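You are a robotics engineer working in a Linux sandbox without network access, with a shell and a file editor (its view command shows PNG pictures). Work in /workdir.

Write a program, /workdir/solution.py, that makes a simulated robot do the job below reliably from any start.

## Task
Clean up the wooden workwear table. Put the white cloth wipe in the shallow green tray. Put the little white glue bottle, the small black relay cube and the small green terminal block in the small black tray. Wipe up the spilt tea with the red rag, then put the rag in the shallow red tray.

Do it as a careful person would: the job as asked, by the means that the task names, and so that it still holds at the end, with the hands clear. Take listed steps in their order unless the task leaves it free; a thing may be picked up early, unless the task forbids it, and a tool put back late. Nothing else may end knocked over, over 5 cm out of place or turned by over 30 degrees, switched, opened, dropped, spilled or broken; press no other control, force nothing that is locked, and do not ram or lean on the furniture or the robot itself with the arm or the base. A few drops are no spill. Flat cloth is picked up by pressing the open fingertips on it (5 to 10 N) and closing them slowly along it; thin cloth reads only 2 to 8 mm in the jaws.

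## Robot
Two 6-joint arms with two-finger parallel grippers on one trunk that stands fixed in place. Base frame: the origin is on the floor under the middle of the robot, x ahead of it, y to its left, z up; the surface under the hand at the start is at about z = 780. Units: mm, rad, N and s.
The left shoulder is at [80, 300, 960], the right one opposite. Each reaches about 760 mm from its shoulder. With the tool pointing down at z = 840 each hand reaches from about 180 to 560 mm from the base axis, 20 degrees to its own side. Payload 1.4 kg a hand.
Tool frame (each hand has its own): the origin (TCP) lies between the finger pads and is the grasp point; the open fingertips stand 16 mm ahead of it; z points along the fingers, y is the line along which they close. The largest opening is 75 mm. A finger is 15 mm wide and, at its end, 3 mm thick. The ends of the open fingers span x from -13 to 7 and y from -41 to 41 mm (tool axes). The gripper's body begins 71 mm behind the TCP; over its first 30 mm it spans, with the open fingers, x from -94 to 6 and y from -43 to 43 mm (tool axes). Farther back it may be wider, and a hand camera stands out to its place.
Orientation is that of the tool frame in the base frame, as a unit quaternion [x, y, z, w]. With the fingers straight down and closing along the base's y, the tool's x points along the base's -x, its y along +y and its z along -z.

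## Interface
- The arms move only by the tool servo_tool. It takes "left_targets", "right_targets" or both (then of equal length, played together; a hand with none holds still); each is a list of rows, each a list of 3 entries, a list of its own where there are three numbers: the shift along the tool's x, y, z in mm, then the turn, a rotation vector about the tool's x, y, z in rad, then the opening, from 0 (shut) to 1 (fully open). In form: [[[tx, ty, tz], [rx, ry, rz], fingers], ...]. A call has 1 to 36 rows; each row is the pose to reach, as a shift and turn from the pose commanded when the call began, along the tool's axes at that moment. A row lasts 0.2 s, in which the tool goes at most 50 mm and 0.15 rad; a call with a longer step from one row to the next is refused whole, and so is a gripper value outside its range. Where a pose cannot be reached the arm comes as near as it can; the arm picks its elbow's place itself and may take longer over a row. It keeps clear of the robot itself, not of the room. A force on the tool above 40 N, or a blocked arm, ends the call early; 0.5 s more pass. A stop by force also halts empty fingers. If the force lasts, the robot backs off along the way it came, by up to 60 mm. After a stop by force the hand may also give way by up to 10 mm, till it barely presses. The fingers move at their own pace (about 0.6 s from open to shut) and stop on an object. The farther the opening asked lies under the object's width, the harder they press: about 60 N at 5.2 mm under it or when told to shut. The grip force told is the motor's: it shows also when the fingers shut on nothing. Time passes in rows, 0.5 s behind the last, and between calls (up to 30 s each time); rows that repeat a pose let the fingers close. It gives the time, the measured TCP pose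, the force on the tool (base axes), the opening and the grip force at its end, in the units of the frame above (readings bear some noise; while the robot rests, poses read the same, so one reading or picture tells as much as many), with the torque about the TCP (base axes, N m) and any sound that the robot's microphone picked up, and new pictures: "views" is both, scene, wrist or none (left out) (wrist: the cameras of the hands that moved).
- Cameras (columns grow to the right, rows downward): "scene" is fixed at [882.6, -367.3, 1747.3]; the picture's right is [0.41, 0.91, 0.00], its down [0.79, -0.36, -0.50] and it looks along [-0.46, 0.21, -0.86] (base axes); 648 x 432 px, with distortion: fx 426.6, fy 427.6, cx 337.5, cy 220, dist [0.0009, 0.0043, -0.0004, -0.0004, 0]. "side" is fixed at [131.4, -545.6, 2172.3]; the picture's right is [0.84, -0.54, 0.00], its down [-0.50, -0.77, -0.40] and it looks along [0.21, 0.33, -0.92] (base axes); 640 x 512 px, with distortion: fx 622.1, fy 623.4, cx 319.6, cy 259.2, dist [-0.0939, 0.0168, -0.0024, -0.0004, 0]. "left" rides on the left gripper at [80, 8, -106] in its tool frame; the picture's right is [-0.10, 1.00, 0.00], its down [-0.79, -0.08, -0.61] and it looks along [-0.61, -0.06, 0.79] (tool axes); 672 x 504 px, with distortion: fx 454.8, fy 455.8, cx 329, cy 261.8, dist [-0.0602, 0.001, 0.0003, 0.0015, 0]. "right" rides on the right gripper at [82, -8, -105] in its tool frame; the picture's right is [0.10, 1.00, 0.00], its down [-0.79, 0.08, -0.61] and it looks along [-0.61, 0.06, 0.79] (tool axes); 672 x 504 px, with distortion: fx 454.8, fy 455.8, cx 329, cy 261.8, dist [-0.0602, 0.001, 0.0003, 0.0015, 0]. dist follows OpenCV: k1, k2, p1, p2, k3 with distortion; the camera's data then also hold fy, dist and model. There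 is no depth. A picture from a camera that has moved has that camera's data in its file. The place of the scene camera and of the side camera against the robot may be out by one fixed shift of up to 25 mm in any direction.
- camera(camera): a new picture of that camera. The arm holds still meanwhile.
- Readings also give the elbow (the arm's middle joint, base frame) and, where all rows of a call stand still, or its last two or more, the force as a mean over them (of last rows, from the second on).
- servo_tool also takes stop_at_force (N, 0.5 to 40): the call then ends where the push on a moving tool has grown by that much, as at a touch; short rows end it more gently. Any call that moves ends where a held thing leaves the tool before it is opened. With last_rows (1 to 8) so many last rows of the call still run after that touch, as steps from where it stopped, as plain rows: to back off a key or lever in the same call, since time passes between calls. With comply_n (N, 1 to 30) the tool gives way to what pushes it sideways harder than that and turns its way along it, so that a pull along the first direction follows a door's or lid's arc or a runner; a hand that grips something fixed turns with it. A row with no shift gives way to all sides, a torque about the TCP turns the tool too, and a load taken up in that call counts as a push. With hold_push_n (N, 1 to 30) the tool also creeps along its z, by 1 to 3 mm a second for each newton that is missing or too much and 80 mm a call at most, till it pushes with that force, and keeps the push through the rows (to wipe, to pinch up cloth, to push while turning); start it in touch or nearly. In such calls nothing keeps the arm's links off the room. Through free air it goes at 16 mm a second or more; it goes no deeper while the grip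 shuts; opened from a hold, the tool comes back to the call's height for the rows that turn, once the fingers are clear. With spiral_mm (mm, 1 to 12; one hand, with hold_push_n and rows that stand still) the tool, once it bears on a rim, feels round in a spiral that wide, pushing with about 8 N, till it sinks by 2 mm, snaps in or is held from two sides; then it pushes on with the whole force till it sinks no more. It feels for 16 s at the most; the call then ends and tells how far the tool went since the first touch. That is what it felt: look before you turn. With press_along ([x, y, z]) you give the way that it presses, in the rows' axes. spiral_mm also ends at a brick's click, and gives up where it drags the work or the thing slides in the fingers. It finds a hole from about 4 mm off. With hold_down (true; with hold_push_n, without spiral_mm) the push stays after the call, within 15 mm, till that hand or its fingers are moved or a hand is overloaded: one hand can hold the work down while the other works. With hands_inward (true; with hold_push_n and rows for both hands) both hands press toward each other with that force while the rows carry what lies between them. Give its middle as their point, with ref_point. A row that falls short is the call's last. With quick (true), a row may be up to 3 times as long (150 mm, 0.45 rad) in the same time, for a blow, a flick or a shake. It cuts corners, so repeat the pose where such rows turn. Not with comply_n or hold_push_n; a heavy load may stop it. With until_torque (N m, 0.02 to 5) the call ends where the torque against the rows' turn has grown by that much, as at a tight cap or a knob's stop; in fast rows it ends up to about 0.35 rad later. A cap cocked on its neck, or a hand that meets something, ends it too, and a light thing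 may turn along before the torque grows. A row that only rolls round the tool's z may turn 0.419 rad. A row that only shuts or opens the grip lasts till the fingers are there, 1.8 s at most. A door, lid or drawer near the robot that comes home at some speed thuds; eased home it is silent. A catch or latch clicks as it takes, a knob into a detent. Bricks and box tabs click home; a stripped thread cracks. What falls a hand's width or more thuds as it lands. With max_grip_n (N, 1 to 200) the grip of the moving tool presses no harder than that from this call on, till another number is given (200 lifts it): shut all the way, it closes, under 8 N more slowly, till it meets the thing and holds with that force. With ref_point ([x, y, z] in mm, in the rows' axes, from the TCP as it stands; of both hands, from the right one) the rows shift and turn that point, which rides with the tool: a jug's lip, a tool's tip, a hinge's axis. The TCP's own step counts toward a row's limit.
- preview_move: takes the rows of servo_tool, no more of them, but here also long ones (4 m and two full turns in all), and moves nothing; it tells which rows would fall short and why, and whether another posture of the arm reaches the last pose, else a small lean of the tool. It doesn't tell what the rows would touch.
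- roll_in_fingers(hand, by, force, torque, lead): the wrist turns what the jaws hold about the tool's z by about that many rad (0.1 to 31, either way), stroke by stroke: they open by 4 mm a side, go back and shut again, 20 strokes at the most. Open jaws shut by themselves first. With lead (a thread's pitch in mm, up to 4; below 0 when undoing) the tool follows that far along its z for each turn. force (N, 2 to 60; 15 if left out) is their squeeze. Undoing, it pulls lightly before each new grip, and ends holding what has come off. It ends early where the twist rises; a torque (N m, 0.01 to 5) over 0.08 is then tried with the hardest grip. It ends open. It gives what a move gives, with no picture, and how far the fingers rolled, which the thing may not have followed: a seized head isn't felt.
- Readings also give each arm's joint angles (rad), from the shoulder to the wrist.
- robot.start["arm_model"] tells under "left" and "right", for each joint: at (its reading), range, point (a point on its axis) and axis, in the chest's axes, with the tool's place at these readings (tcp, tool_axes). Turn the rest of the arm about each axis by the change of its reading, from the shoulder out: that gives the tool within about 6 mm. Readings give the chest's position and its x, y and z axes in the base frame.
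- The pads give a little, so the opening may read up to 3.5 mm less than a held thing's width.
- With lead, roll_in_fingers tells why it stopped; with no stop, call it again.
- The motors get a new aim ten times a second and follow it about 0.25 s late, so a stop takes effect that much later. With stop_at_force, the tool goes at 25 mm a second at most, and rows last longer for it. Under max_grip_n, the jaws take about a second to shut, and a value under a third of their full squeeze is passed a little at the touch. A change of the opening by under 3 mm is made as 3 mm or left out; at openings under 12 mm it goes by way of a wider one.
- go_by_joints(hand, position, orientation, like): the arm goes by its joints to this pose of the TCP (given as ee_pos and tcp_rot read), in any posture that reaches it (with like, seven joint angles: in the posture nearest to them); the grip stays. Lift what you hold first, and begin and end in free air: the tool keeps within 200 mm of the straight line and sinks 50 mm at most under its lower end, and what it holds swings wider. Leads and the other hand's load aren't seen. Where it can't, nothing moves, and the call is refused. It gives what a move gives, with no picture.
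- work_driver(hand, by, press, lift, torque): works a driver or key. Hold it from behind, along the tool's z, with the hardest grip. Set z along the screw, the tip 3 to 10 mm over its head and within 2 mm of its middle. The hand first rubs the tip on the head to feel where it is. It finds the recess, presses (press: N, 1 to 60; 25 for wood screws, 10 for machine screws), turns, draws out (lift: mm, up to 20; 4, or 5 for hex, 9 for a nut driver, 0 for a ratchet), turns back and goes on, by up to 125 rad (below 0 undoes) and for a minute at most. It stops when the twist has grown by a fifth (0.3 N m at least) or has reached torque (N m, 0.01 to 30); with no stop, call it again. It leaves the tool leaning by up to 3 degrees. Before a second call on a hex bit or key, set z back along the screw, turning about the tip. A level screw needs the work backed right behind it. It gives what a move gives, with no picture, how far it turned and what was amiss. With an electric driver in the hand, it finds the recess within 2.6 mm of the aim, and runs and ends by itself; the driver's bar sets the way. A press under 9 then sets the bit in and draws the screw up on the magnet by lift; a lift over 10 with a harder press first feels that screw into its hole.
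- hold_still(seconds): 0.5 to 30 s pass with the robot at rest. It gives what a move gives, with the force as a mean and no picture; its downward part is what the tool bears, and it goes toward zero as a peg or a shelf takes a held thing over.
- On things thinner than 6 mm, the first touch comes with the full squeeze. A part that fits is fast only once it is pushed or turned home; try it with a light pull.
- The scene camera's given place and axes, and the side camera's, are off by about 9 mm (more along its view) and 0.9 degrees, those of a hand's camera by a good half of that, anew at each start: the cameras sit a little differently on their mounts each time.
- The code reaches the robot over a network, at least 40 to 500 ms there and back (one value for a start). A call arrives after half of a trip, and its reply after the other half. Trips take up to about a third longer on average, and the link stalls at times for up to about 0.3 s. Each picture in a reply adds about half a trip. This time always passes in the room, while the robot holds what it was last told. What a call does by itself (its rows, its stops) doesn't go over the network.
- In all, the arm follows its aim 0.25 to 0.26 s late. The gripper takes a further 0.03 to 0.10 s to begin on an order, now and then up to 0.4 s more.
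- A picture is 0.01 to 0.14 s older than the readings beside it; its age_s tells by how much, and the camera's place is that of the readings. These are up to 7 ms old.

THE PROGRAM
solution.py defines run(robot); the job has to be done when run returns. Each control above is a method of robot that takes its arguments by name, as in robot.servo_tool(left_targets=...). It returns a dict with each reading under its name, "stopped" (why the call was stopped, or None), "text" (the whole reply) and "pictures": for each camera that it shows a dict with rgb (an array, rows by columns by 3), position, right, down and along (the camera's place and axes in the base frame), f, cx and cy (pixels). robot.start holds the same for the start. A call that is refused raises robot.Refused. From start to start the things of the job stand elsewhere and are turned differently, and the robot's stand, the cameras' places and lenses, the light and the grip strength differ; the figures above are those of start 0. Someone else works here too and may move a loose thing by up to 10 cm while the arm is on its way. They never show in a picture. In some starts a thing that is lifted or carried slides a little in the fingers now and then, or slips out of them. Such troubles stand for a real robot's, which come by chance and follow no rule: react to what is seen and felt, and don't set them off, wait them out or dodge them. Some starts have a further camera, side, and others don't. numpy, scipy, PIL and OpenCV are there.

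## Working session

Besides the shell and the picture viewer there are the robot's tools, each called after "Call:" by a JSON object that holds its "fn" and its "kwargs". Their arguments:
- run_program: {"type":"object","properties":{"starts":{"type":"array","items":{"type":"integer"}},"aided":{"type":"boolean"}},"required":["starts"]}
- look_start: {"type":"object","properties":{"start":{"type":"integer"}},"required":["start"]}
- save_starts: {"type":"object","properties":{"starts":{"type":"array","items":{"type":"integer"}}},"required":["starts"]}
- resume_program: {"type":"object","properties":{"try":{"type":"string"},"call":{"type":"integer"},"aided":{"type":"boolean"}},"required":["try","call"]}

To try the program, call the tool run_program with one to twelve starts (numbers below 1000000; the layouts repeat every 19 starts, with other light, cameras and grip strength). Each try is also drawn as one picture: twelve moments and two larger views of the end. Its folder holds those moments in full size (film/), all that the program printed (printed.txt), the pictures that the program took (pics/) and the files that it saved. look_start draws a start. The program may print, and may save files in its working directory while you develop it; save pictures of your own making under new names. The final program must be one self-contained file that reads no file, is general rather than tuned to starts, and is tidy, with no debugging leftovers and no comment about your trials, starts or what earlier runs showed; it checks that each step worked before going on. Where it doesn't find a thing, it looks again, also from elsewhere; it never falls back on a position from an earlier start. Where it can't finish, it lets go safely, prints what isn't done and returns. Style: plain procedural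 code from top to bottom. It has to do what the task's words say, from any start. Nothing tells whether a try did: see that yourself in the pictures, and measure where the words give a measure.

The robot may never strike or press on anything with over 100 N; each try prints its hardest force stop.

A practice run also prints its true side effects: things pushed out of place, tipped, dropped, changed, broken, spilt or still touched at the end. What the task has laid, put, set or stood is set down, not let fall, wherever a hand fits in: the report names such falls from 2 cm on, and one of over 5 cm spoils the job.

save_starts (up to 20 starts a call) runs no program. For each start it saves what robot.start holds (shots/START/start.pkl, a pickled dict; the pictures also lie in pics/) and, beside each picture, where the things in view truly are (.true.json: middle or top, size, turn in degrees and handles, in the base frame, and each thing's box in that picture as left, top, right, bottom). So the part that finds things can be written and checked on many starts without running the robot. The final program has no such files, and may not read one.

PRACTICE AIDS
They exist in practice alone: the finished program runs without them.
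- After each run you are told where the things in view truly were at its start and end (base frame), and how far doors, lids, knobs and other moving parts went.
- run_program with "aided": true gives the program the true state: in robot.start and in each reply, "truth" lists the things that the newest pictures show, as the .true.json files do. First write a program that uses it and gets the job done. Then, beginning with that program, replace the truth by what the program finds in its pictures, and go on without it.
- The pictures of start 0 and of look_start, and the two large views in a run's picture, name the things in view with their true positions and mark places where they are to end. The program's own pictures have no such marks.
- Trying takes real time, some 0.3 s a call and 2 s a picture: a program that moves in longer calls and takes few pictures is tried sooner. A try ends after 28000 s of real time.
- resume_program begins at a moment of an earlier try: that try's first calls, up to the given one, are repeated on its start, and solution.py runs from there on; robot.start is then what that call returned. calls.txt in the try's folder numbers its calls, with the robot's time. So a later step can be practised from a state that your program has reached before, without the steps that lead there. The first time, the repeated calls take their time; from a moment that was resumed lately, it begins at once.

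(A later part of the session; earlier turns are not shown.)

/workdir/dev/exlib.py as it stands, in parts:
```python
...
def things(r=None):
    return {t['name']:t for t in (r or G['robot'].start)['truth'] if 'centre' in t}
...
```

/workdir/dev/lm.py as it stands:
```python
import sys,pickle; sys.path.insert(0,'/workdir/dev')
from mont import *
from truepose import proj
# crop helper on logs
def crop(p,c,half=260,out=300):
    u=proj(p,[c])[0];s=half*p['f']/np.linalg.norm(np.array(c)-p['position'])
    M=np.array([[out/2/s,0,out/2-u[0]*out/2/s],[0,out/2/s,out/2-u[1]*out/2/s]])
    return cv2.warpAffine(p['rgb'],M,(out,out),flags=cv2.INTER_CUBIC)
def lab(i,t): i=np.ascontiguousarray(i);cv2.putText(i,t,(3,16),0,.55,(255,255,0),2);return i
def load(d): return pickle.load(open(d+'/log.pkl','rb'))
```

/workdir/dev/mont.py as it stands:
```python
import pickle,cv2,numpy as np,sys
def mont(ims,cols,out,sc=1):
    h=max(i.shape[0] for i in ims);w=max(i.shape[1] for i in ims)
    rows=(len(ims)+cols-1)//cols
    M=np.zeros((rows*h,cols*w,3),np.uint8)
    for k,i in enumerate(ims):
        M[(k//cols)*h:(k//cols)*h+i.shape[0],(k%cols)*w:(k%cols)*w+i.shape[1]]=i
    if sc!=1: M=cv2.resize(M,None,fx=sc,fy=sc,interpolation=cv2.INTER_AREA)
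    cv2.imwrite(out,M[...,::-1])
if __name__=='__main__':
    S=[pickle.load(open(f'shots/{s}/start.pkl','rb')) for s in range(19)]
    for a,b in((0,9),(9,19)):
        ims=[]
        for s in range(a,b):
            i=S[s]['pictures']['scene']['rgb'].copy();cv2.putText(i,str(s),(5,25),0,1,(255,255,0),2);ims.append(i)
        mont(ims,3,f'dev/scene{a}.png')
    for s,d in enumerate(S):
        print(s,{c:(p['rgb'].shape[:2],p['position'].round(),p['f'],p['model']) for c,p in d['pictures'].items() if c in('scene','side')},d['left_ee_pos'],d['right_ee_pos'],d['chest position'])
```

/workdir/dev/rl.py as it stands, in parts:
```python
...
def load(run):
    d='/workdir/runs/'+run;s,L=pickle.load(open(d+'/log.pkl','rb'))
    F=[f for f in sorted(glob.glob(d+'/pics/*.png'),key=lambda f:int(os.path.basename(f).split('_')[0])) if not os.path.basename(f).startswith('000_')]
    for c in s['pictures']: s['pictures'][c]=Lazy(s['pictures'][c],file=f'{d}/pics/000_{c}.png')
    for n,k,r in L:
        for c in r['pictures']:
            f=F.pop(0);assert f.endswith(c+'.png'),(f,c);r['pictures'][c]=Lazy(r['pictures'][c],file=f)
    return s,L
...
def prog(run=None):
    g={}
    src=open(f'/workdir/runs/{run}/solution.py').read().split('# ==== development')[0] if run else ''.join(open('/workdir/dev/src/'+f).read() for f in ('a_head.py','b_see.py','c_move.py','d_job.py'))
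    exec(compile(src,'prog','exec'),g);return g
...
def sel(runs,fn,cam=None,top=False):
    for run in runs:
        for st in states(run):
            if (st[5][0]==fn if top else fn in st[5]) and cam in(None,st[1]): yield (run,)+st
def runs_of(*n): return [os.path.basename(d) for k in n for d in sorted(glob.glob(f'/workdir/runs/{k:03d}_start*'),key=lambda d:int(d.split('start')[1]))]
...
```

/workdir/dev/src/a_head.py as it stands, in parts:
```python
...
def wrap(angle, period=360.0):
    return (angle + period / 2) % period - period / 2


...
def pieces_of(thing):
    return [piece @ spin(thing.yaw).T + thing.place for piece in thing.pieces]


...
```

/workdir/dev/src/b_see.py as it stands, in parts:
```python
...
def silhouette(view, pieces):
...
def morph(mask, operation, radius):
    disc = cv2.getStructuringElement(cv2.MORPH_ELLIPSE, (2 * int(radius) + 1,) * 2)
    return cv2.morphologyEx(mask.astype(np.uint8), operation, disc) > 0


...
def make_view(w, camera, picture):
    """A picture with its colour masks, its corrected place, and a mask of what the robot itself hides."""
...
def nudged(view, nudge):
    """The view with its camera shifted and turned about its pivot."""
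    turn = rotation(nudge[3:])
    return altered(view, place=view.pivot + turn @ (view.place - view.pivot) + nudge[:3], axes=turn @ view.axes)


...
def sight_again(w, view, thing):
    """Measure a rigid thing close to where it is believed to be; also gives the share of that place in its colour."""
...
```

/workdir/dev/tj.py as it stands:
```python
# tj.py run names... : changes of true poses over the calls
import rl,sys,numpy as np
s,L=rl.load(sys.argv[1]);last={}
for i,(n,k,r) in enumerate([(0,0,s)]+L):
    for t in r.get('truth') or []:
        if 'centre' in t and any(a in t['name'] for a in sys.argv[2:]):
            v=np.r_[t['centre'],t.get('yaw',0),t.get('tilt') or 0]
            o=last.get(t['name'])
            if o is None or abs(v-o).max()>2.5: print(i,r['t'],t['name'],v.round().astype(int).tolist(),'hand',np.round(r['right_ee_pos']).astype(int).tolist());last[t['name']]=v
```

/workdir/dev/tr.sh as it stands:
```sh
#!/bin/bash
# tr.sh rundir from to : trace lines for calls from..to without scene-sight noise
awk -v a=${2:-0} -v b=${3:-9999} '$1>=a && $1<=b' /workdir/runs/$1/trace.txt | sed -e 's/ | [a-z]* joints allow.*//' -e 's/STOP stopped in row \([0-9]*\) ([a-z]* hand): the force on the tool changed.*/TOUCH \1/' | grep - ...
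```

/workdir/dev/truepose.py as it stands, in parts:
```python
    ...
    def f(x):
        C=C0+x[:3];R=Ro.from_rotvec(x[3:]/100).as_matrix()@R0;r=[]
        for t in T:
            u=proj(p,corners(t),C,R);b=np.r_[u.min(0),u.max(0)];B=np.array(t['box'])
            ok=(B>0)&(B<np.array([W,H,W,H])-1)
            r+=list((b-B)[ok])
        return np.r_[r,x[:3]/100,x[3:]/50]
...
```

```bash
cd /workdir/dev; sed -i "s/r\['t'\]/r.get('t')/" tj.py; python3 tj.py 008_start3 black | tail -8; ./tr.sh 008_start1 247 290 150 | grep -v -e survey -e "look_at" -e "locate" -e "sight_rigid <view scene"; python3 rl.py 008_start1 3 0.6 249-289
```

```text
0 0.0 black parts tray [611, -179, 800, 33, 0] hand [321, -228, 1011]
160 237.0 black parts tray [602, -182, 800, 32, 0] hand [569, -202, 866]
247 339.9 . r n3 d[-18.9 10.2 -18.5] o0 => [ 639.6 -348.5 841.6] R[-73.3 39.6 11.3] F[ 0.4 -0.1 -2. ] g21.3/26.0 
247 339.9 set_part 
248 339.9 travel right [ 457.9 -149. 889.3] R[20.8 40. -0. ] 
249 344.4 . r n18 d[ 158.4 -77.1 -209.4] o0 => [ 463.4 -151.3 891. ] R[19.6 41.5 0.8] F[ 4.7 0.3 -0.4] g21.3/26.1 
250 344.4 sight_rigid <view right> black tray -> <seen <black tray [622.1 -81.6 780. ] yaw 83 (0, 0)> score 0.52>
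250 344.4 note <black tray [622.1 -81.6 780. ] yaw 83 (0, 0)> 
250 344.4 -> <black tray [622.1 -81.6 780. ] yaw 83 (0, 0)>
250 344.4 travel right [600.1 -84.8 873.5] R[-8.8 30. 15. ] 
251 347.4 . r n8 d[-100.1 15. 115.2] o0 => [601.1 -80.7 886.2] R[-8.4 31.4 16.8] F[5.8 1.9 2.1] g21.3/26.6 
251 347.4 settle right [600.1 -84.8 866.5] R[-8.8 30. 15. ] 5 
252 348.2 . r n1 d[11.8 -9.4 16.6] o0 => [598.1 -83.1 861.5] R[-8.8 29.9 16.4] F[7.2 3.4 1.2] g21.3/26.5 
252 348.2 -> 3.8
254 348.2 sight_again <view right> <black tray [622.1 -81.6 780. ] yaw 83 (0, 0)> -> (<seen <black tray [628. -89.8 780. ] yaw 84 (0, 0)> score 0.57>,
254 348.2 touch_down right [600.1 -84.8 811.5] R[-8.8 30. 15. ] 
255 350.4 . r n6 d[ 19.1 -12. 35.9] o0 => [605.9 -81.8 837.3] R[-10.1 31.8 18.2] F[3.3 0.8 5.6] g21.3/26.0 
256 351.6 . r n3 d[ 8.1 -4.8 1.8] o0 => [605.7 -81.3 836.4] R[-10. 31.5 17.9] F[-8.1 -3.5 4.1] g21.3/25.9 
257 352.8 . r n3 d[ 7.8 -5.2 1.9] o0 => [606. -82.3 836.1] R[-10. 31.3 18. ] F[-4.8 -1.1 4.4] g21.3/26.1 
258 354.0 . r n3 d[ 8.2 -4.3 2. ] o0 => [605.6 -81.5 835.7] R[-10. 31.3 17.9] F[-1.8 -0.4 5.7] g21.3/26.0 
258 354.0 -> 26.5
258 354.0 !! it meets something above the tray's floor
258 354.0 !! it meets something above the tray's floor
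258 354.0 recover right 
258 354.0 rise right 913.0 step=15
259 356.0 . r n7 d[-38.9 19.7 -61. ] o0 => [587.9 -89.9 871.4] R[-7.7 24.9 13.1] F[-7.8 -1.9 -0.9] g21.3/26.5 
260 357.4 . r n4 d[-31.4 17. -25.6] o0 => [603.8 -83.9 896.7] R[-9.2 30. 16.3] F[ 4.1 1. -0.5] g21.3/26.4 
260 357.4 put_part terminal block 1 
260 357.4 set_part 
261 357.4 travel right [ 452.6 -147.4 889.3] R[21.2 40. 0. ] 
262 359.8 . r n8 d[125.4 -66.2 -83. ] o0 => [ 458.8 -146.1 899.1] R[19.8 42.6 2. ] F[ 0.6 -0.5 2.3] g21.3/26.2 
263 359.8 sight_rigid <view right> black tray -> <seen <black tray [611.2 -84.4 780. ] yaw 87 (0, 0)> score 0.52>
263 359.8 note <black tray [611.2 -84.4 780. ] yaw 87 (0, 0)> 
263 359.8 -> <black tray [611.2 -84.4 780. ] yaw 87 (0, 0)>
263 359.8 travel right [587.6 -82.6 869.6] R[-8.6 35. -0. ] 
264 362.7 . r n7 d[-83.5 12.1 120.4] o0 => [584.9 -80.4 867.1] R[-8.4 35. 1.6] F[-1.2 -1.8 2.2] g21.3/26.0 
264 362.7 settle right [587.6 -82.6 862.6] R[-8.6 35. -0. ] 5 
265 363.5 . r n1 d[ 1.5 -2. 7.2] o0 => [585.2 -82.1 859.1] R[-9. 34.6 1.5] F[-0.5 0.5 0.9] g21.3/26.5 
265 363.5 -> 2.7
267 363.5 sight_again <view right> <black tray [611.2 -84.4 780. ] yaw 87 (0, 0)> -> (<seen <black tray [616.9 -92.5 780. ] yaw 86 (0, 0)> score 0.53>
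267 363.5 touch_down right [587.6 -82.6 807.6] R[-8.6 35. -0. ] 
268 365.9 . r n6 d[22.9 -1.1 37.4] o0 => [595. -79.7 833.3] R[-10. 36.8 2.7] F[0.3 0.9 4.9] g21.3/26.0 
269 367.1 . r n3 d[ 9.7 -4.2 1.3] o0 => [595.4 -80.5 830.9] R[-10.2 37.1 2.9] F[-2.9 -0.6 4.3] g21.3/26.0 
270 368.3 . r n3 d[10.1 -3.5 1. ] o0 => [595. -80.2 830.5] R[-10. 36.9 2.9] F[-2.9 -1.8 5.4] g21.3/25.9 
271 369.5 . r n3 d[ 9.7 -3.8 1.3] o0 => [593.8 -80.1 830.3] R[-10. 36.6 2.8] F[4.4 1.8 5.9] g21.3/26.9 
271 369.5 -> 25.0
271 369.5 !! it meets something above the tray's floor
271 369.5 !! it meets something above the tray's floor
271 369.5 recover right 
271 369.5 rise right 907.6 step=15
272 371.5 . r n7 d[-44.8 3. -60.1] o0 => [575.4 -88. 868.3] R[-7.1 30. -2.1] F[-0.8 -0.5 -1.1] g21.3/26.0 
273 372.9 . r n4 d[-33.4 9.3 -23.8] o0 => [590.2 -80.8 888.5] R[-9.2 34.4 1.4] F[ 4.8 1.5 -0.7] g21.3/26.2 
274 373.9 . r n2 d[-12.3 1.6 -11.9] o0 => [595.3 -79.7 908.1] R[-10.4 37. 3.6] F[13.5 6.9 1.3] g21.3/26.3 
274 373.9 put_part terminal block 2 
274 373.9 set_part 
275 373.9 note <black tray [598.4 -97.8 780. ] yaw 89 (0, 0)> 
275 373.9 travel right [ 428.1 -161.7 889.3] R[20.6 40. 0. ] 
276 376.5 . r n9 d[ 132.1 -106.1 -80.1] o0 => [ 430.6 -159.9 898.5] R[19.7 41.9 1.1] F[-1.1 0.2 2.3] g21.3/26.2 
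277 376.5 sight_rigid <view right> black tray -> <seen <black tray [595. -90.4 780. ] yaw 92 (0, 0)> score 0.53>
277 376.5 note <black tray [595. -90.4 780. ] yaw 92 (0, 0)> 
277 376.5 -> <black tray [595. -90.4 780. ] yaw 92 (0, 0)>
277 376.5 travel right [575.6 -94.4 872.1] R[66.4 30. -0. ] 
278 380.8 . r n13 d[-98.8 10.4 127.6] o0 => [575.2 -94.5 871.4] R[66.7 31.4 0.3] F[-4.2 -2.3 1.9] g21.3/26.1 
278 380.8 settle right [575.6 -94.4 865.1] R[66.4 30. -0. ] 5 
279 381.6 . r n1 d[ 4.3 -0.4 7.5] o0 => [575.5 -95.1 862.1] R[66.6 31.3 0.3] F[0.1 0. 0.7] g21.3/25.9 
279 381.6 -> 1.0
281 381.6 sight_again <view right> <black tray [595. -90.4 780. ] yaw 92 (0, 0)> -> (<seen <black tray [600.9 -93.9 780. ] yaw 89 (0, 0)> score 0.31>,
281 381.6 touch_down right [575.6 -94.4 810.1] R[66.4 30. -0. ] 
282 383.9 . r n6 d[22.4 -0. 38.2] o0 => [575.6 -94.4 818.6] R[66.7 31.3 0.3] F[3. 0.9 1.4] g21.3/26.5 
283 384.9 . r n2 d[ 3.6 -0. 6. ] o0 => [575.8 -94.8 810.4] R[66.5 31.2 0.5] F[-3.7 -1.1 1. ] g21.3/26.3 
284 385.9 . r n2 d[3.4 0.3 6.2] o0 => [576.8 -93.8 809. ] R[66.7 31.4 0.3] F[8. 1.4 2.8] g21.3/25.8 
284 385.9 -> 1.2
284 385.9 note <terminal block [578.3 -90.4 784. ] yaw -113 (0, 0)> 
284 385.9 TRUTH before let_go glue bottle [598.0, -52.0, 831.0] yaw 142.0 tilt 0 z [784.0, 879.0]
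284 385.9 TRUTH before let_go black parts tray [596.0, -99.0, 800.0] yaw 89.0 tilt 0 z [780.0, 820.0]
284 385.9 TRUTH before let_go relay [603.0, -133.0, 797.0] yaw 79.0 tilt 0 z [784.0, 810.0]
284 385.9 TRUTH before let_go four-way terminal block [574.0, -101.0, 801.0] yaw 66.0 tilt 21 z [784.0, 818.0]
284 385.9 let_go right 
285 386.6 . r n1 d[-4.2 0. -6.8] o0 => [576.7 -93.9 809.3] R[66.7 31.4 0.3] F[ 3.1 0.3 -0.1] g21.3/26.4 
286 389.0 . r n5 d[0 0 0] o31 => [577.5 -93.9 807.5] R[66.6 31.6 0.2] F[0.8 0.3 1.2] g31.2/0.2 
286 389.0 rise right 886.3 step=10
287 391.6 . r n10 d[-40.1 0.2 -65.1] o31 => [574.3 -94.4 877.2] R[66.3 30.9 1.1] F[-2.8 -0.8 -1.7] g31.2/0.1 
287 391.6 in_black_tray terminal block 
287 391.6 travel right [ 497.6 -128.6 932.1] R[21.4 20. 0. ] 
288 394.2 . r n10 d[ 26.4 57.9 -76. ] o75 => [ 501.3 -127.1 928.1] R[21.5 20.9 1.7] F[ 4.8 1.6 -0.1] g74.9/0.0 
289 394.2 sight_rigid <view right> black tray -> <seen <black tray [593. -92.9 780. ] yaw 89 (0, 0)> score 0.78>
289 394.2 note <black tray [593. -92.9 780. ] yaw 89 (0, 0)> 
289 394.2 sight_again <view right> <terminal block [576.3 -92. 784. ] yaw -117 (0, 0)> -> (<seen <terminal block [571. -98.5 784. ] yaw -112 (0, 0)> s
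289 394.2 note <terminal block [571. -98.5 784. ] yaw -112 (0, 0)> 
289 394.2 recover right 
289 394.2 rise right 920 step=15
289 394.2 park right 
289 394.2 travel right [ 256.6 -437.7 1005. ] R[-35. -0. 0.] 
290 398.6 . r n16 d[ 292.2 -193.7 -197.5] o75 => [ 252.6 -437.4 1008.9] R[-34.7 0.7 0.8] F[-1.8 2.2 -1.7] g74.9/0.0 
290 398.6 wipe_up_tea 
```

View /workdir/dev/m.png

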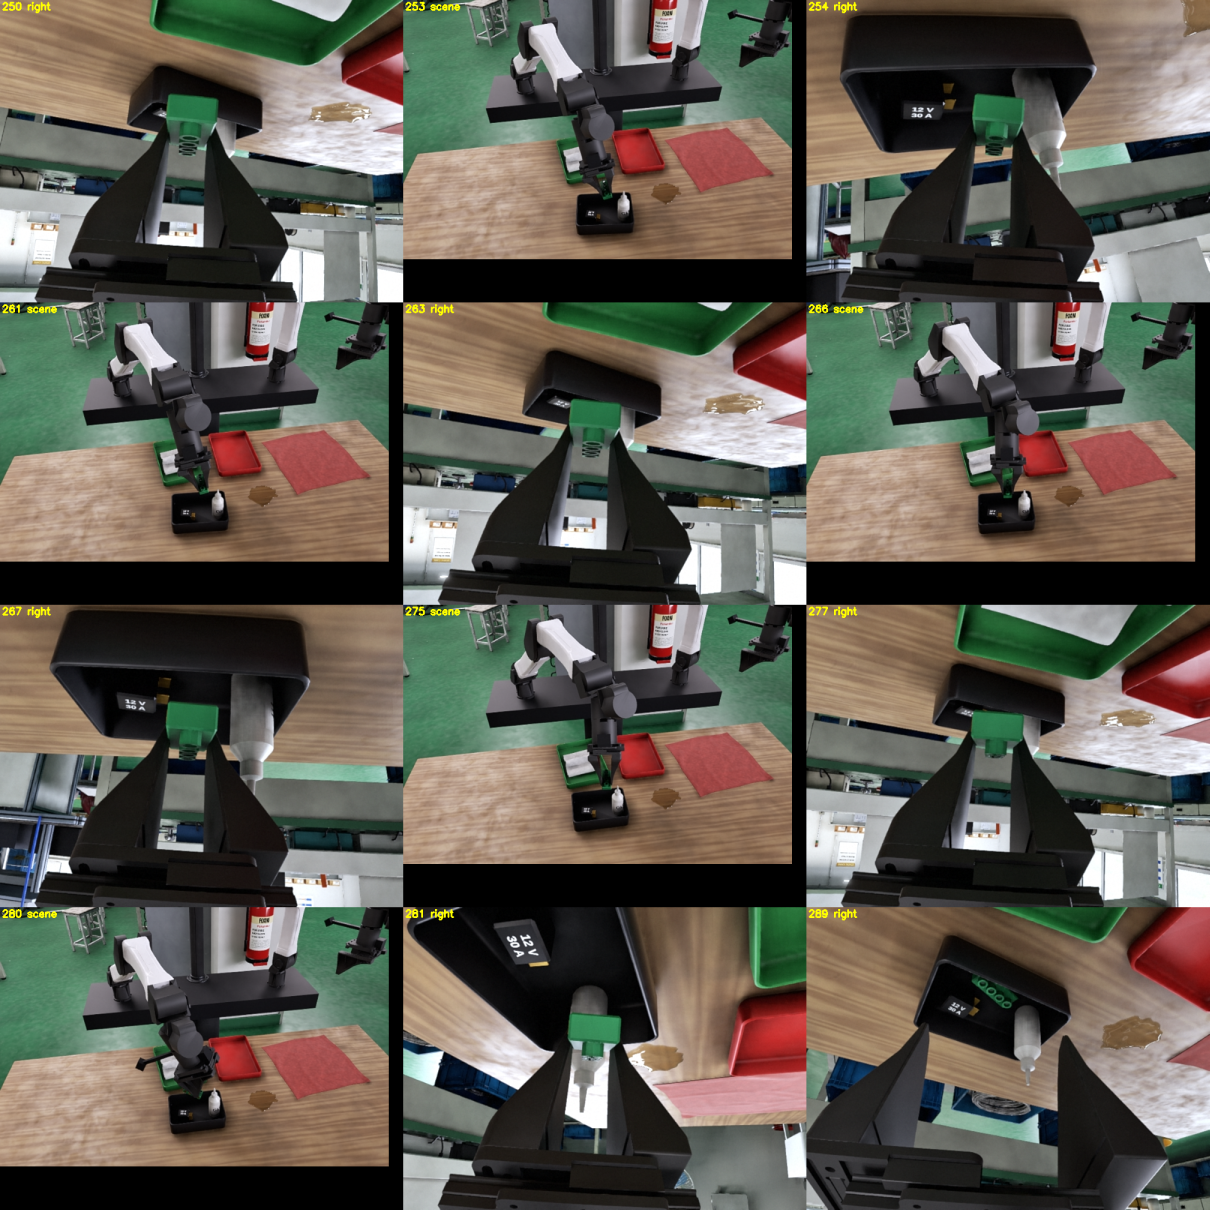

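```bash
cd /workdir/dev; python3 - <<'E'
import rl,numpy as np
for run,calls in (('008_start1',[240,244,245,246,247,250,252,254,255,256,258,259,263,265,267,268,271,272,281,284]),):
    s,L=rl.load(run)
    for i in calls:
        r=L[i-1][2]
        for t in r.get('truth') or []:
            if 'block' in t['name']: print(i,L[i-1][0],np.round(r['right_ee_pos']),t['centre'],t['yaw'],t.get('tilt'),t.get('foot_top_z'),np.round(np.array(t['centre'])-r['right_ee_pos']))
E
./tr.sh 008_start1 228 247 150 | grep -v -e survey -e "look_at" -e "locate" -e "sight_rigid <view s"; cat /tmp/st8.log
```

```text
240 servo_tool [ 629. -339.  801.] [635.0, -344.0, 789.0] -68.0 0 [780.0, 798.0] [  6.  -5. -12.]
244 servo_tool [ 641. -348.  800.] [638.0, -342.0, 789.0] -64.0 0 [780.0, 798.0] [ -3.   6. -10.]
245 servo_tool [ 642. -349.  799.] [641.0, -342.0, 791.0] -66.0 8 [780.0, 801.0] [-0.  7. -8.]
246 servo_tool [ 634. -349.  815.] [632.0, -342.0, 805.0] -66.0 6 [795.0, 816.0] [ -2.   7. -10.]
247 servo_tool [ 640. -348.  842.] [639.0, -341.0, 831.0] -66.0 8 [820.0, 842.0] [ -1.   8. -11.]
228 313.7 . r n10 d[-39.9 -17.1 -64. ] o31 => [ 625.3 -129. 876.7] R[ 81.4 31. -14.7] F[-8.7 -1.8 -3.1] g31.5/0.0 
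228 313.7 in_black_tray relay 
228 313.7 travel right [ 524.1 -119.6 932.1] R[21.2 20. 0. ] 
229 316.5 . r n11 d[-23.5 85.3 -74.8] o75 => [ 526.7 -120.2 931.3] R[20.9 21.1 1.5] F[ 2.1 -0.1 -0.7] g74.9/0.1 
230 316.5 sight_rigid <view right> black tray -> <seen <black tray [627.9 -84.4 780. ] yaw 84 (0, 0)> score 0.67>
230 316.5 note <black tray [627.9 -84.4 780. ] yaw 84 (0, 0)> 
230 316.5 note <relay [ 636.3 -115.4 784. ] yaw 84 (0, 0)> 
230 316.5 put_part terminal block 0 
231 316.5 travel right [ 539.6 -336.2 910.1] R[-4.3 20. 0. ] 
232 319.4 . r n8 d[ 68.3 -206.2 -9.3] o75 => [ 536.9 -335.3 911.4] R[-4.1 20.2 1.2] F[ 0. 0.6 -0.9] g74.9/0.1 
233 319.4 sight_rigid <view right> terminal block -> <seen <terminal block [ 642.2 -344.4 780. ] yaw 110 (0, 0)> score 0.88>
233 319.4 note <terminal block [ 642.2 -344.4 780. ] yaw 110 (0, 0)> 
233 319.4 -> <terminal block [ 642.2 -344.4 780. ] yaw 110 (0, 0)>
233 319.4 take_part <terminal block [ 642.2 -344.4 780. ] yaw 110 (0, 0)> 
233 319.4 plan_grasp <terminal block [ 642.2 -344.4 780. ] yaw 110 (0, 0)> -> <point=[ 639.3 -339.1 800. ] heading=290.1 pitch=40.0>
233 319.4 travel right [ 619.3 -305.7 845.6] R[-69.9 40. 7. ] 
234 325.3 . r n14 d[-52.4 33.5 90. ] o75 => [ 621.4 -308.6 857.7] R[-71.6 39.5 10. ] F[-12.2 -2.3 -0.5] g74.9/0.1 
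234 325.3 settle right [ 619.3 -305.7 845.6] R[-69.9 40. 7. ] 8 
235 326.1 . r n1 d[10.2 -2.3 6.7] o75 => [ 619.4 -307.3 844.8] R[-70.3 39.1 8.1] F[-12.3 -2.8 -0.6] g74.9/0.1 
235 326.1 -> 1.9
235 326.1 check_place <terminal block [ 642.2 -344.4 780. ] yaw 110 (0, 0)> <point=[ 639.3 -339.1 800. ] heading=290.1 pitch=40.0> 
236 326.1 sight_again <view right> <terminal block [ 642.2 -344.4 780. ] yaw 110 (0, 0)> -> (<seen <terminal block [ 634.9 -342. 780. ] yaw 113 (0, 0)
236 326.1 note <terminal block [ 634.9 -342. 780. ] yaw 113 (0, 0)> 
236 326.1 -> <terminal block [ 634.9 -342. 780. ] yaw 113 (0, 0)>
236 326.1 settle right [ 624.7 -324.4 816.7] R[-69.9 40. 7. ] 5 step=10
237 328.0 . r n5 d[ 4.6 -5.6 33.7] o75 => [ 627.6 -320. 821.2] R[-70.9 39.7 8.9] F[0.1 0.4 2.4] g74.9/0.1 
238 328.8 . r n1 d[ 1.2 -5.2 5.8] o75 => [ 624.3 -325.2 812.2] R[-70.5 39.4 8.1] F[6.4 1.7 0.2] g74.9/0.1 
238 328.8 -> 3.3
238 328.8 check_place <terminal block [ 634.9 -342. 780. ] yaw 113 (0, 0)> <point=[ 632. -336.7 800. ] heading=290.1 pitch=40.0> 
239 328.8 sight_again <view right> <terminal block [ 634.9 -342. 780. ] yaw 113 (0, 0)> -> (<seen <terminal block [ 635.1 -346.7 780. ] yaw 112 (0, 0)
239 328.8 note <terminal block [ 635.1 -346.7 780. ] yaw 112 (0, 0)> 
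239 328.8 -> <terminal block [ 635.1 -346.7 780. ] yaw 112 (0, 0)>
239 328.8 settle right [ 632.2 -341.4 800. ] R[-69.9 40. 7. ] 3 step=6
240 330.9 . r n6 d[-4.6 -1.1 22.6] o75 => [ 628.6 -339. 800.6] R[-69.6 39.1 7.8] F[-12.2 0.1 2.4] g74.9/0.0 
241 331.7 . r n1 d[-0.9 1.9 4.8] o75 => [ 630.4 -339.2 800.2] R[-69.3 39. 7.5] F[-10.5 1.1 3.6] g74.9/0.1 
242 332.5 . r n1 d[-0.5 0.5 3.7] o75 => [ 631.5 -339.6 800.9] R[-69.5 39.2 7.9] F[8.4 4.1 5.3] g74.9/0.1 
243 333.3 . r n1 d[ 0.5 -0.4 3.7] o75 => [ 631.6 -339.8 800.6] R[-69.8 39.3 8.1] F[4.5 4. 6.4] g74.9/0.0 
243 333.3 -> 3.4
244 336.0 . r n5 d[0 0 0] o28 => [ 640.6 -348.3 799.5] R[-73.4 39.9 11.4] F[-3.5 -0.2 3.7] g28.1/0.1 
245 337.4 . r n2 d[0 0 0] o0 => [ 641.5 -349. 799.2] R[-73.6 40. 11.5] F[-7.1 0.1 3.6] g21.3/26.1 max_grip_n=30
245 337.4 rise right 845.0 step=12
246 338.7 . r n4 d[-28. 6.7 -32.7] o0 => [ 633.7 -349.3 815.4] R[-71.4 39.1 8.1] F[-2.2 0.9 -1.7] g21.3/26.3 
247 339.9 . r n3 d[-18.9 10.2 -18.5] o0 => [ 639.6 -348.5 841.6] R[-73.3 39.6 11.3] F[ 0.4 -0.1 -2. ] g21.3/26.0 
247 339.9 set_part Traceback (most recent call last):
  File "<stdin>", line 7, in <module>
KeyError: 'right_ee_pos'
```

```bash
cd /workdir/dev; cat /tmp/st8.log; python3 - <<'E'
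import rl,numpy as np,cv2
from mont import mont
from lm import lab
ims=[]
for run in rl.runs_of(8):
    g=rl.prog(run)
    k=0
    for _,i,cam,pic,w,T,stack in rl.sel([run],'cloth_at_tray',top=True):
        if 'tea' not in w.done: continue
        k+=1
        if k>(6 if run[-1] in '18' else 2): continue
        v=g['make_view'](w,cam,pic);tray=w.last_seen.get((cam,'red tray'),w.things['red tray'])
        room=g['grow'](g['silhouette'](v,g['pieces_of'](tray)+g['pieces_of'](g['heap_in'](tray,'rag'))),3)
        img=v.rgb.copy();img[room&~g['morph'](room,cv2.MORPH_ERODE,1)]=(255,255,0)
        u,vv=g['to_pixels'](v,[tray.place])[0].astype(int)
        ims.append(lab(cv2.resize(img[max(vv-65,0):vv+65,u-70:u+70],(280,260),interpolation=cv2.INTER_CUBIC),f'{run[-1]} {i} {cam}'))
mont(ims,6,'m.png',0.8)
E
```

```text
[107, 167, 167, 73, 58, 163, 46, 213]
```

View /workdir/dev/m.png

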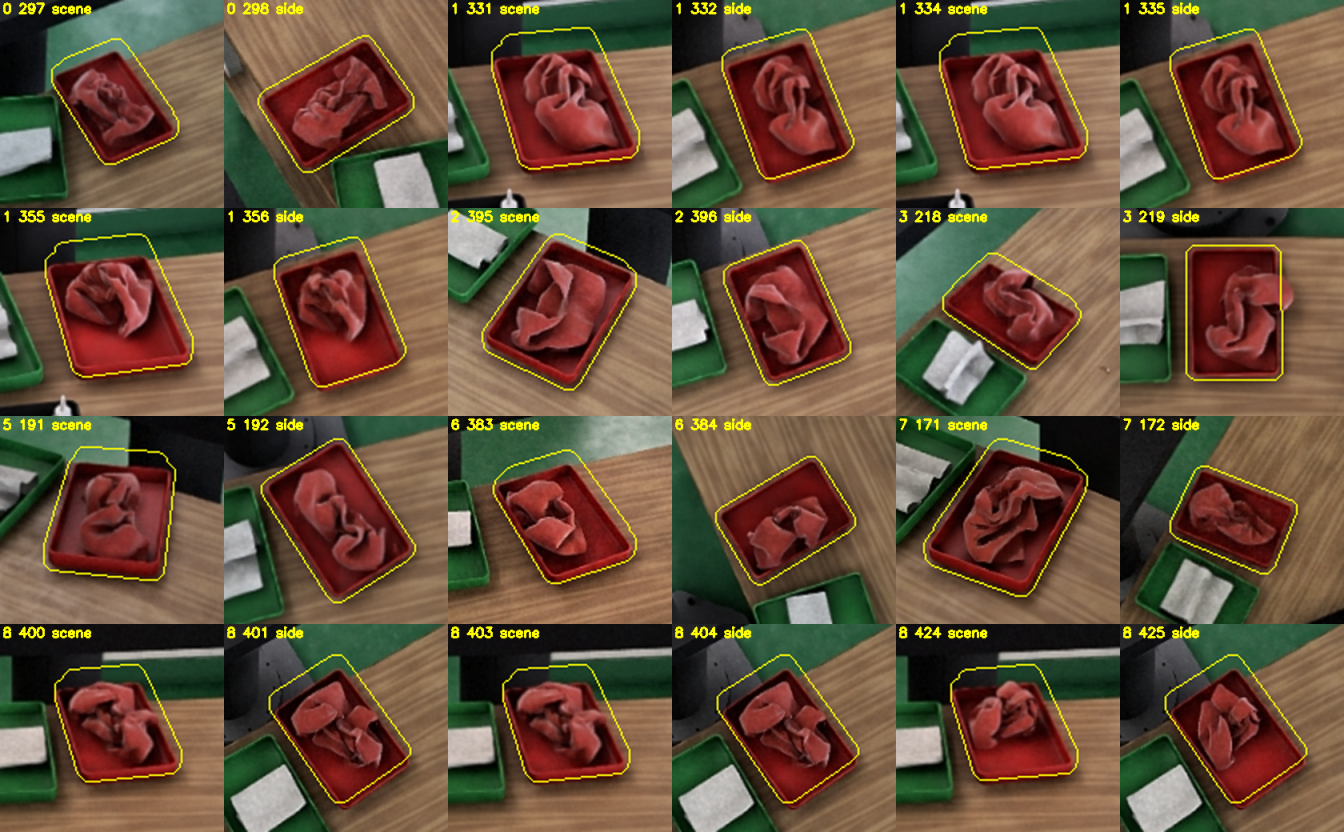

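```bash
cd /workdir/dev; for s in 5 6 3; do grep -m1 -B7 -e '!!' ../runs/008_start$s/trace.txt | sed 's/  */ /g' | cut -c1-210; echo; done; grep -m1 -B4 -A40 -e '!!' ../runs/008_start0/trace.txt | sed 's/  */ /g' | cut -c1-150 | grep -v -e camera -e sight_rigid | head -36
```

```text
 99 190.5 . r n1 d[2.4 1.3 5.7] o0 => [ 609.4 -185. 864.5] R[ 71.6 19.9 -16.7] F[8.8 3.3 2.2] g21.3/25.9 
 99 190.5 -> 2.7
 99 190.5 survey (black tray) 
100 190.5 . camera {'camera': 'scene'}
100 190.5 sight_rigid <view scene> black tray -> <seen <black tray [ 629.9 -198.3 780. ] yaw 157 (0, 0)> score 0.54>
100 190.5 note <black tray [ 629.9 -198.3 780. ] yaw 157 (0, 0)> 
100 190.5 -> {'black tray'}
100 190.5 !! the black tray has moved

 35 64.4 -> <glue bottle [ 300.5 -411.2 780. ] yaw 11 (0, 0)>
 35 64.4 settle right [ 298.6 -390.3 836.5] R[-84.7 55. 0. ] 5 step=10
 36 66.3 . r n5 d[-0.2 -2.6 37.5] o75 => [ 302.1 -389.5 837.9] R[-84.6 52.5 2.7] F[ 2.9 2.7 -1.2] g74.9/0.1 
 36 66.3 -> 4.1
 36 66.3 check_place <glue bottle [ 300.5 -411.2 780. ] yaw 11 (0, 0)> <point=[ 300.2 -408.3 823.9] heading=-84.7 pitch=55.0> 
 37 66.3 . camera {'camera': 'right'}
 37 66.3 sight_again <view right> <glue bottle [ 300.5 -411.2 780. ] yaw 11 (0, 0)> -> (<seen <glue bottle [ 298.2 -428.8 780. ] yaw 90 (0, 90)> score 0.57>, 0.9)
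 37 66.3 !! it is not where it was seen

103 162.7 travel right [ 563.2 -397.4 849.5] R[14.8 30. 0. ] 
104 168.1 . r n5 d[-26.1 -25. 85.2] o75 => [ 565. -397.3 850.3] R[16.4 29.6 1.7] F[3.3 0.1 2. ] g74.8/0.1 
104 168.1 settle right [ 563.2 -397.4 849.5] R[14.8 30. 0. ] 8 
104 168.1 -> 3.9
104 168.1 check_place <terminal block [ 597.3 -388.4 780. ] yaw 195 (0, 0)> <point=[ 592.2 -389.8 797.5] heading=374.8 pitch=30.0> 
105 168.1 . camera {'camera': 'right'}
105 168.1 sight_again <view right> <terminal block [ 597.3 -388.4 780. ] yaw 195 (0, 0)> -> (None, 0.0)
105 168.1 !! it is not where it was seen

 20 29.8 . r n2 d[-0.1 1.4 7. ] o60 => [ 409.6 -342.3 800.5] R[88.7 -2.8 -1.9] F[-0.7 0.3 9. ] g59.8/0.0 
 20 29.8 -> 1.5
 21 31.3 . r n4 d[0 0 0] o60 => [ 410. -342.9 800.3] R[88.6 -2.9 -2. ] F[-1. 0.6 9.4] g59.8/0.1 hold_push_n=7
 22 42.2 . r n13 d[0 0 0] o0 => [ 414.2 -347.7 802.8] R[88.2 -4.8 -3.2] F[0.1 0.7 0.2] g4.3/0.3 max_grip_n=200 hold_push_n=7 STOP stopped in row 11 (r
 22 42.2 !! the hand was stopped (stopped in row 11 (right hand): the held thing left the tool; the commanded pose is now the measured one)
 22 42.2 !! the hand was stopped (stopped in row 11 (right hand): the held thing left the tool; the commanded pose is now the measured one)
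 22 42.2 recover right 
 23 43.5 . r n2 d[0 0 0] o14 => [ 414.1 -347.2 802.5] R[88.3 -4.5 -3.1] F[-1.1 0.5 0. ] g14.4/0.0 
 23 43.5 rise right 875.5 step=15
 24 45.5 . r n7 d[ 5.9 -4.1 -74.7] o14 => [ 410.8 -346.6 869.6] R[88.5 -4.6 -1.9] F[-1.3 -0.8 -3.8] g14.4/0.1 
 24 45.5 put_cloth right wipe 1 
 24 45.5 cloth_at_tray right wipe 
 24 45.5 park right 
 24 45.5 travel right [ 256.6 -437.7 1005. ] R[-35. -0. 0.] 
 25 49.2 . r n15 d[ 70.8 73.9 -69. ] o14 => [ 335.2 -409.9 940.7] R[23.6 -1.3 -2.7] F[ 0.7 -0.8 -1.8] g14.4/0.1 
 26 52.7 . r n14 d[ 84.6 3.1 -64.7] o14 => [ 254.7 -436.3 1007.7] R[-36.3 1.2 -2. ] F[-0.4 0.5 -2.4] g14.4/0.1 
 28 52.7 -> (False, [])
 28 52.7 find right wipe 
 28 52.7 park right 
 28 52.7 survey (wipe) 
 29 52.7 sight_flat <view scene> wipe -> <seen <wipe [ 415.6 -348.6 780. ] yaw 0 [176. 102. 5.]> score 1.00>
 29 52.7 note <wipe [ 415.6 -348.6 780. ] yaw 0 [176. 102. 5.]> 
 29 52.7 -> {'wipe'}
 29 52.7 -> <wipe [ 415.6 -348.6 780. ] yaw 0 [176. 102. 5.]>
 29 52.7 take_cloth right <wipe [ 415.6 -348.6 780. ] yaw 0 [176. 102. 5.]> 
 29 52.7 plan_pinch right <wipe [ 415.6 -348.6 780. ] yaw 0 [176. 102. 5.]> -> ([ 415.6 -348.6 797. ], R[90. -0. 0.])
 29 52.7 travel right [ 415.6 -348.6 897. ] R[90. -0. 0.] 
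 30 57.1 . r n14 d[-49.5 73.3 52.8] o60 => [ 337.6 -410.8 959.8] R[25.1 -0.1 -2.8] F[-4.1 0.5 -0.9] g59.8/0.1 
 31 60.6 . r n14 d[-97.2 26.2 59.3] o60 => [ 416.3 -349.3 899.7] R[88.7 -2.5 -1.2] F[ 0.4 -0.4 0.7] g59.8/0.1 
 31 60.6 settle right [ 415.6 -348.6 847. ] R[90. -0. 0.] 8 step=15
 32 62.2 . r n5 d[-2.9 1.8 50.6] o60 => [ 416.7 -348. 850.2] R[88.8 -2.4 -1. ] F[-0.2 -0.5 1.6] g59.8/0.0 
 32 62.2 -> 1.7
 32 62.2 check_cloth right <wipe [ 415.6 -348.6 780. ] yaw 0 [176. 102. 5.]> 
 33 62.2 touch_down right [ 415.6 -348.6 797. ] R[90. -0. 0.] 
 34 64.4 . r n6 d[-1.1 1.8 41.2] o60 => [ 414.8 -347.7 809.1] R[89. -2.3 -0.9] F[1. 0.2 2. ] g59.8/0.1 
 35 65.5 . r n2 d[ 0.6 -0.8 7. ] o60 => [ 415.5 -348.7 802.2] R[88.8 -2.4 -1. ] F[-1.3 -0.6 1.7] g59.8/0.0 
```

```bash
cd /workdir/dev; cat > t10.py <<'E'
# placement error relative to the tray, with the planning tray and with the hover sighting
import rl,re,sys,numpy as np
np.set_printoptions(precision=0,suppress=True)
num=lambda s:np.array([float(x) for x in re.findall(r'-?\d+\.?\d*',s)])
for run in rl.runs_of(*map(int,sys.argv[1:])):
    L=open(f'/workdir/runs/{run}/trace.txt').read().split('\n')
    for i,l in enumerate(L):
        if 'sight_again <view right> <black tray' in l.replace('  ',' '):
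            b=re.findall(r'<black tray \[([^\]]*)\]',l);plan=num(b[0])[:2];hov=num(b[1])[:2] if len(b)>1 else None;sc=l[-22:]
        if 'touch_down right' in l: aim=num(re.search(r'\[([^\]]*)\]',l)[1])
        if l.strip().endswith('let_go right'):
            T={};j=i-1
            while 'TRUTH' in L[j]: m=re.search(r'let_go (.*) \[([^\]]*)\] yaw (\S+) tilt (\S+)',L[j]);T[m[1].split()[-1]]=(num(m[2])[:2],m[3],m[4]);j-=1
            m=re.search(r'note +<([a-z ]*) \[([^\]]*)\] yaw (\S+)',L[j])
            if not m or m[1].split()[-1] not in T or 'tray' not in T: continue
            t=T[m[1].split()[-1]];rel=t[0]-T['tray'][0];foot=num(m[2])[:2]
            print(run,f'{m[1]:15s}','part err',t[0]-foot,'rel plan',rel-(foot-plan),'rel hover',None if hov is None else rel-(foot-hov),sc,'tilt',t[2],'above',L[j-1].split()[-1])
E
python3 t10.py 8
```

```text
(no output)
```

```bash
cd /workdir/dev; grep -n -B7 "let_go  right" ../runs/008_start7/trace.txt | head -9 | cut -c1-150; sed -i "s/L=open(f'\/workdir\/runs\/{run}\/trace.txt').read().split('\\\\n')/L=re.sub(' +',' ',open(f'\/workdir\/runs\/{run}\/trace.txt').read()).split('\\\\n')/" t10.py; python3 t10.py 8
```

```text
203- 56   98.8       . r n2 d[ 4.1 -0.4  5.8] o0 => [ 586.9 -114.   828.1] R[-6.6 26.1 -1.2] F[3.4 2.  4.5] g26.8/16.4 
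204- 56   98.8       -> -0.8
205- 56   98.8     note  <glue bottle [ 591.4 -114.2  784. ] yaw 83 (0, 0)> 
206- 56   98.8     TRUTH before let_go glue bottle [591.0, -116.0, 832.0] yaw -50.0 tilt 1 z [784.0, 879.0]
207- 56   98.8     TRUTH before let_go black parts tray [588.0, -80.0, 800.0] yaw -129.0 tilt 0 z [780.0, 820.0]
208- 56   98.8     TRUTH before let_go relay [382.0, -445.0, 793.0] yaw -38.0 tilt 0 z [780.0, 806.0]
209- 56   98.8     TRUTH before let_go four-way terminal block [484.0, -500.0, 789.0] yaw -128.0 tilt 0 z [780.0, 798.0]
210: 56   98.8     let_go  right 
--
008_start0 glue bottle     part err [-4. -1.] rel plan [ 2. -7.] rel hover [ 2. -0.]  0)> score 0.26>, 0.9) tilt 3 above 14.4
008_start0 relay           part err [-2. -2.] rel plan [-1. -2.] rel hover None (0, 0)> -> (None, 1.0) tilt 12 above 6.3
008_start0 terminal block  part err [-2. -2.] rel plan [-0. -2.] rel hover [0. 0.]  0)> score 0.40>, 0.9) tilt 2 above 2.4
008_start1 glue bottle     part err [-1.  1.] rel plan [-4.  4.] rel hover None (0, 0)> -> (None, 0.9) tilt 0 above 5.2
008_start1 relay           part err [-5.  2.] rel plan [-11.  10.] rel hover [-4.  2.]  0)> score 0.41>, 0.9) tilt 16 above 1.8
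008_start1 terminal block  part err [ -4. -11.] rel plan [-5. -2.] rel hover [ 1. -6.]  0)> score 0.31>, 0.9) tilt 21 above 1.2
008_start2 relay           part err [-3.  4.] rel plan [-1.  6.] rel hover None (0, 0)> -> (None, 1.0) tilt 15 above -0.7
008_start2 terminal block  part err [-10.  -2.] rel plan [-17.  -2.] rel hover None (0, 0)> -> (None, 1.0) tilt 12 above 4.2
008_start3 glue bottle     part err [-6.  0.] rel plan [-6.  3.] rel hover None (0, 0)> -> (None, 0.8) tilt 2 above 7.4
008_start3 relay           part err [-3. -2.] rel plan [2. 2.] rel hover [-2. -4.]  0)> score 0.32>, 0.8) tilt 14 above 0.7
008_start3 terminal block  part err [-2. -0.] rel plan [5. 0.] rel hover [-2.  1.]  0)> score 0.25>, 0.8) tilt 1 above 1.1
008_start5 glue bottle     part err [-6. -1.] rel plan [-4.  2.] rel hover None (0, 0)> -> (None, 0.9) tilt 0 above 5.8
008_start5 relay           part err [-6. -5.] rel plan [-4. -4.] rel hover [-4.  1.]  0)> score 0.32>, 0.9) tilt 17 above 5.4
008_start5 terminal block  part err [-4. -2.] rel plan [-2.  0.] rel hover [-3.  3.]  0)> score 0.45>, 0.9) tilt 7 above -0.5
008_start6 relay           part err [-6.  6.] rel plan [-8.  6.] rel hover None (0, 0)> -> (None, 1.0) tilt 12 above 6.0
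008_start6 terminal block  part err [-4.  1.] rel plan [-8.  2.] rel hover None (0, 0)> -> (None, 0.9) tilt 16 above -0.3
008_start7 glue bottle     part err [-0. -2.] rel plan [ 5. -1.] rel hover [ 4. -6.]  0)> score 0.39>, 0.9) tilt 1 above -0.8
008_start7 relay           part err [ 1. -5.] rel plan [ 1. -5.] rel hover [ 4. -3.]  0)> score 0.38>, 0.9) tilt 16 above 7.2
008_start7 terminal block  part err [-4. -5.] rel plan [-4. -8.] rel hover [-8. -4.]  0)> score 0.51>, 0.9) tilt 13 above 4.3
008_start8 relay           part err [-2.  1.] rel plan [1. 1.] rel hover None (0, 0)> -> (None, 0.9) tilt 1 above 3.2
008_start8 terminal block  part err [-5.  2.] rel plan [-6.  2.] rel hover [-5.  5.]  0)> score 0.42>, 0.9) tilt 1 above -4.9
```

```bash
cd /workdir/dev; cat > t11.py <<'E'
# hover views of the black tray: current sight_again vs truth
import rl,sys,numpy as np,cv2
from mont import mont
from lm import lab
np.set_printoptions(precision=0,suppress=True)
g=rl.prog();globals().update({k:v for k,v in g.items() if not k.startswith('__')});ims=[]
for run,i,cam,pic,w,T,stack in rl.sel(rl.runs_of(*map(int,sys.argv[1:])),'set_part','right',top=True):
    v=make_view(w,cam,pic);tray=w.things['black tray'];f,share=sight_again(w,v,tray);img=v.rgb.copy()
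    def draw(view,t,col): m=silhouette(view,pieces_of(t));img[m&~morph(m,cv2.MORPH_ERODE,2)]=col
    draw(v,tray,(255,255,0))
    if f:
        draw(nudged(v,f.nudge),f.thing,(0,255,255))
        for u in (f.edge*v.lens[0,0]+v.lens[:2,2]).astype(int): cv2.circle(img,tuple(map(int,u)),2,(255,0,0),-1)
    t=T.get('black parts tray')
    print(run[4:],i,w.load['right'].name[:5],'was',(tray.place-t['centre'])[:2],'now',f and ((f.thing.place-t['centre'])[:2],round(wrap(f.thing.yaw-t['yaw'],180)),round(f.score,2),f.nudge[2:5]),round(share,2))
    ims.append(lab(img,f'{run[9:]} {i}'))
mont(ims[:30],6,'m.png',0.36)
E
python3 t11.py 8 > /tmp/o.txt; wc -l /tmp/o.txt
```

```text
26 /tmp/o.txt
```

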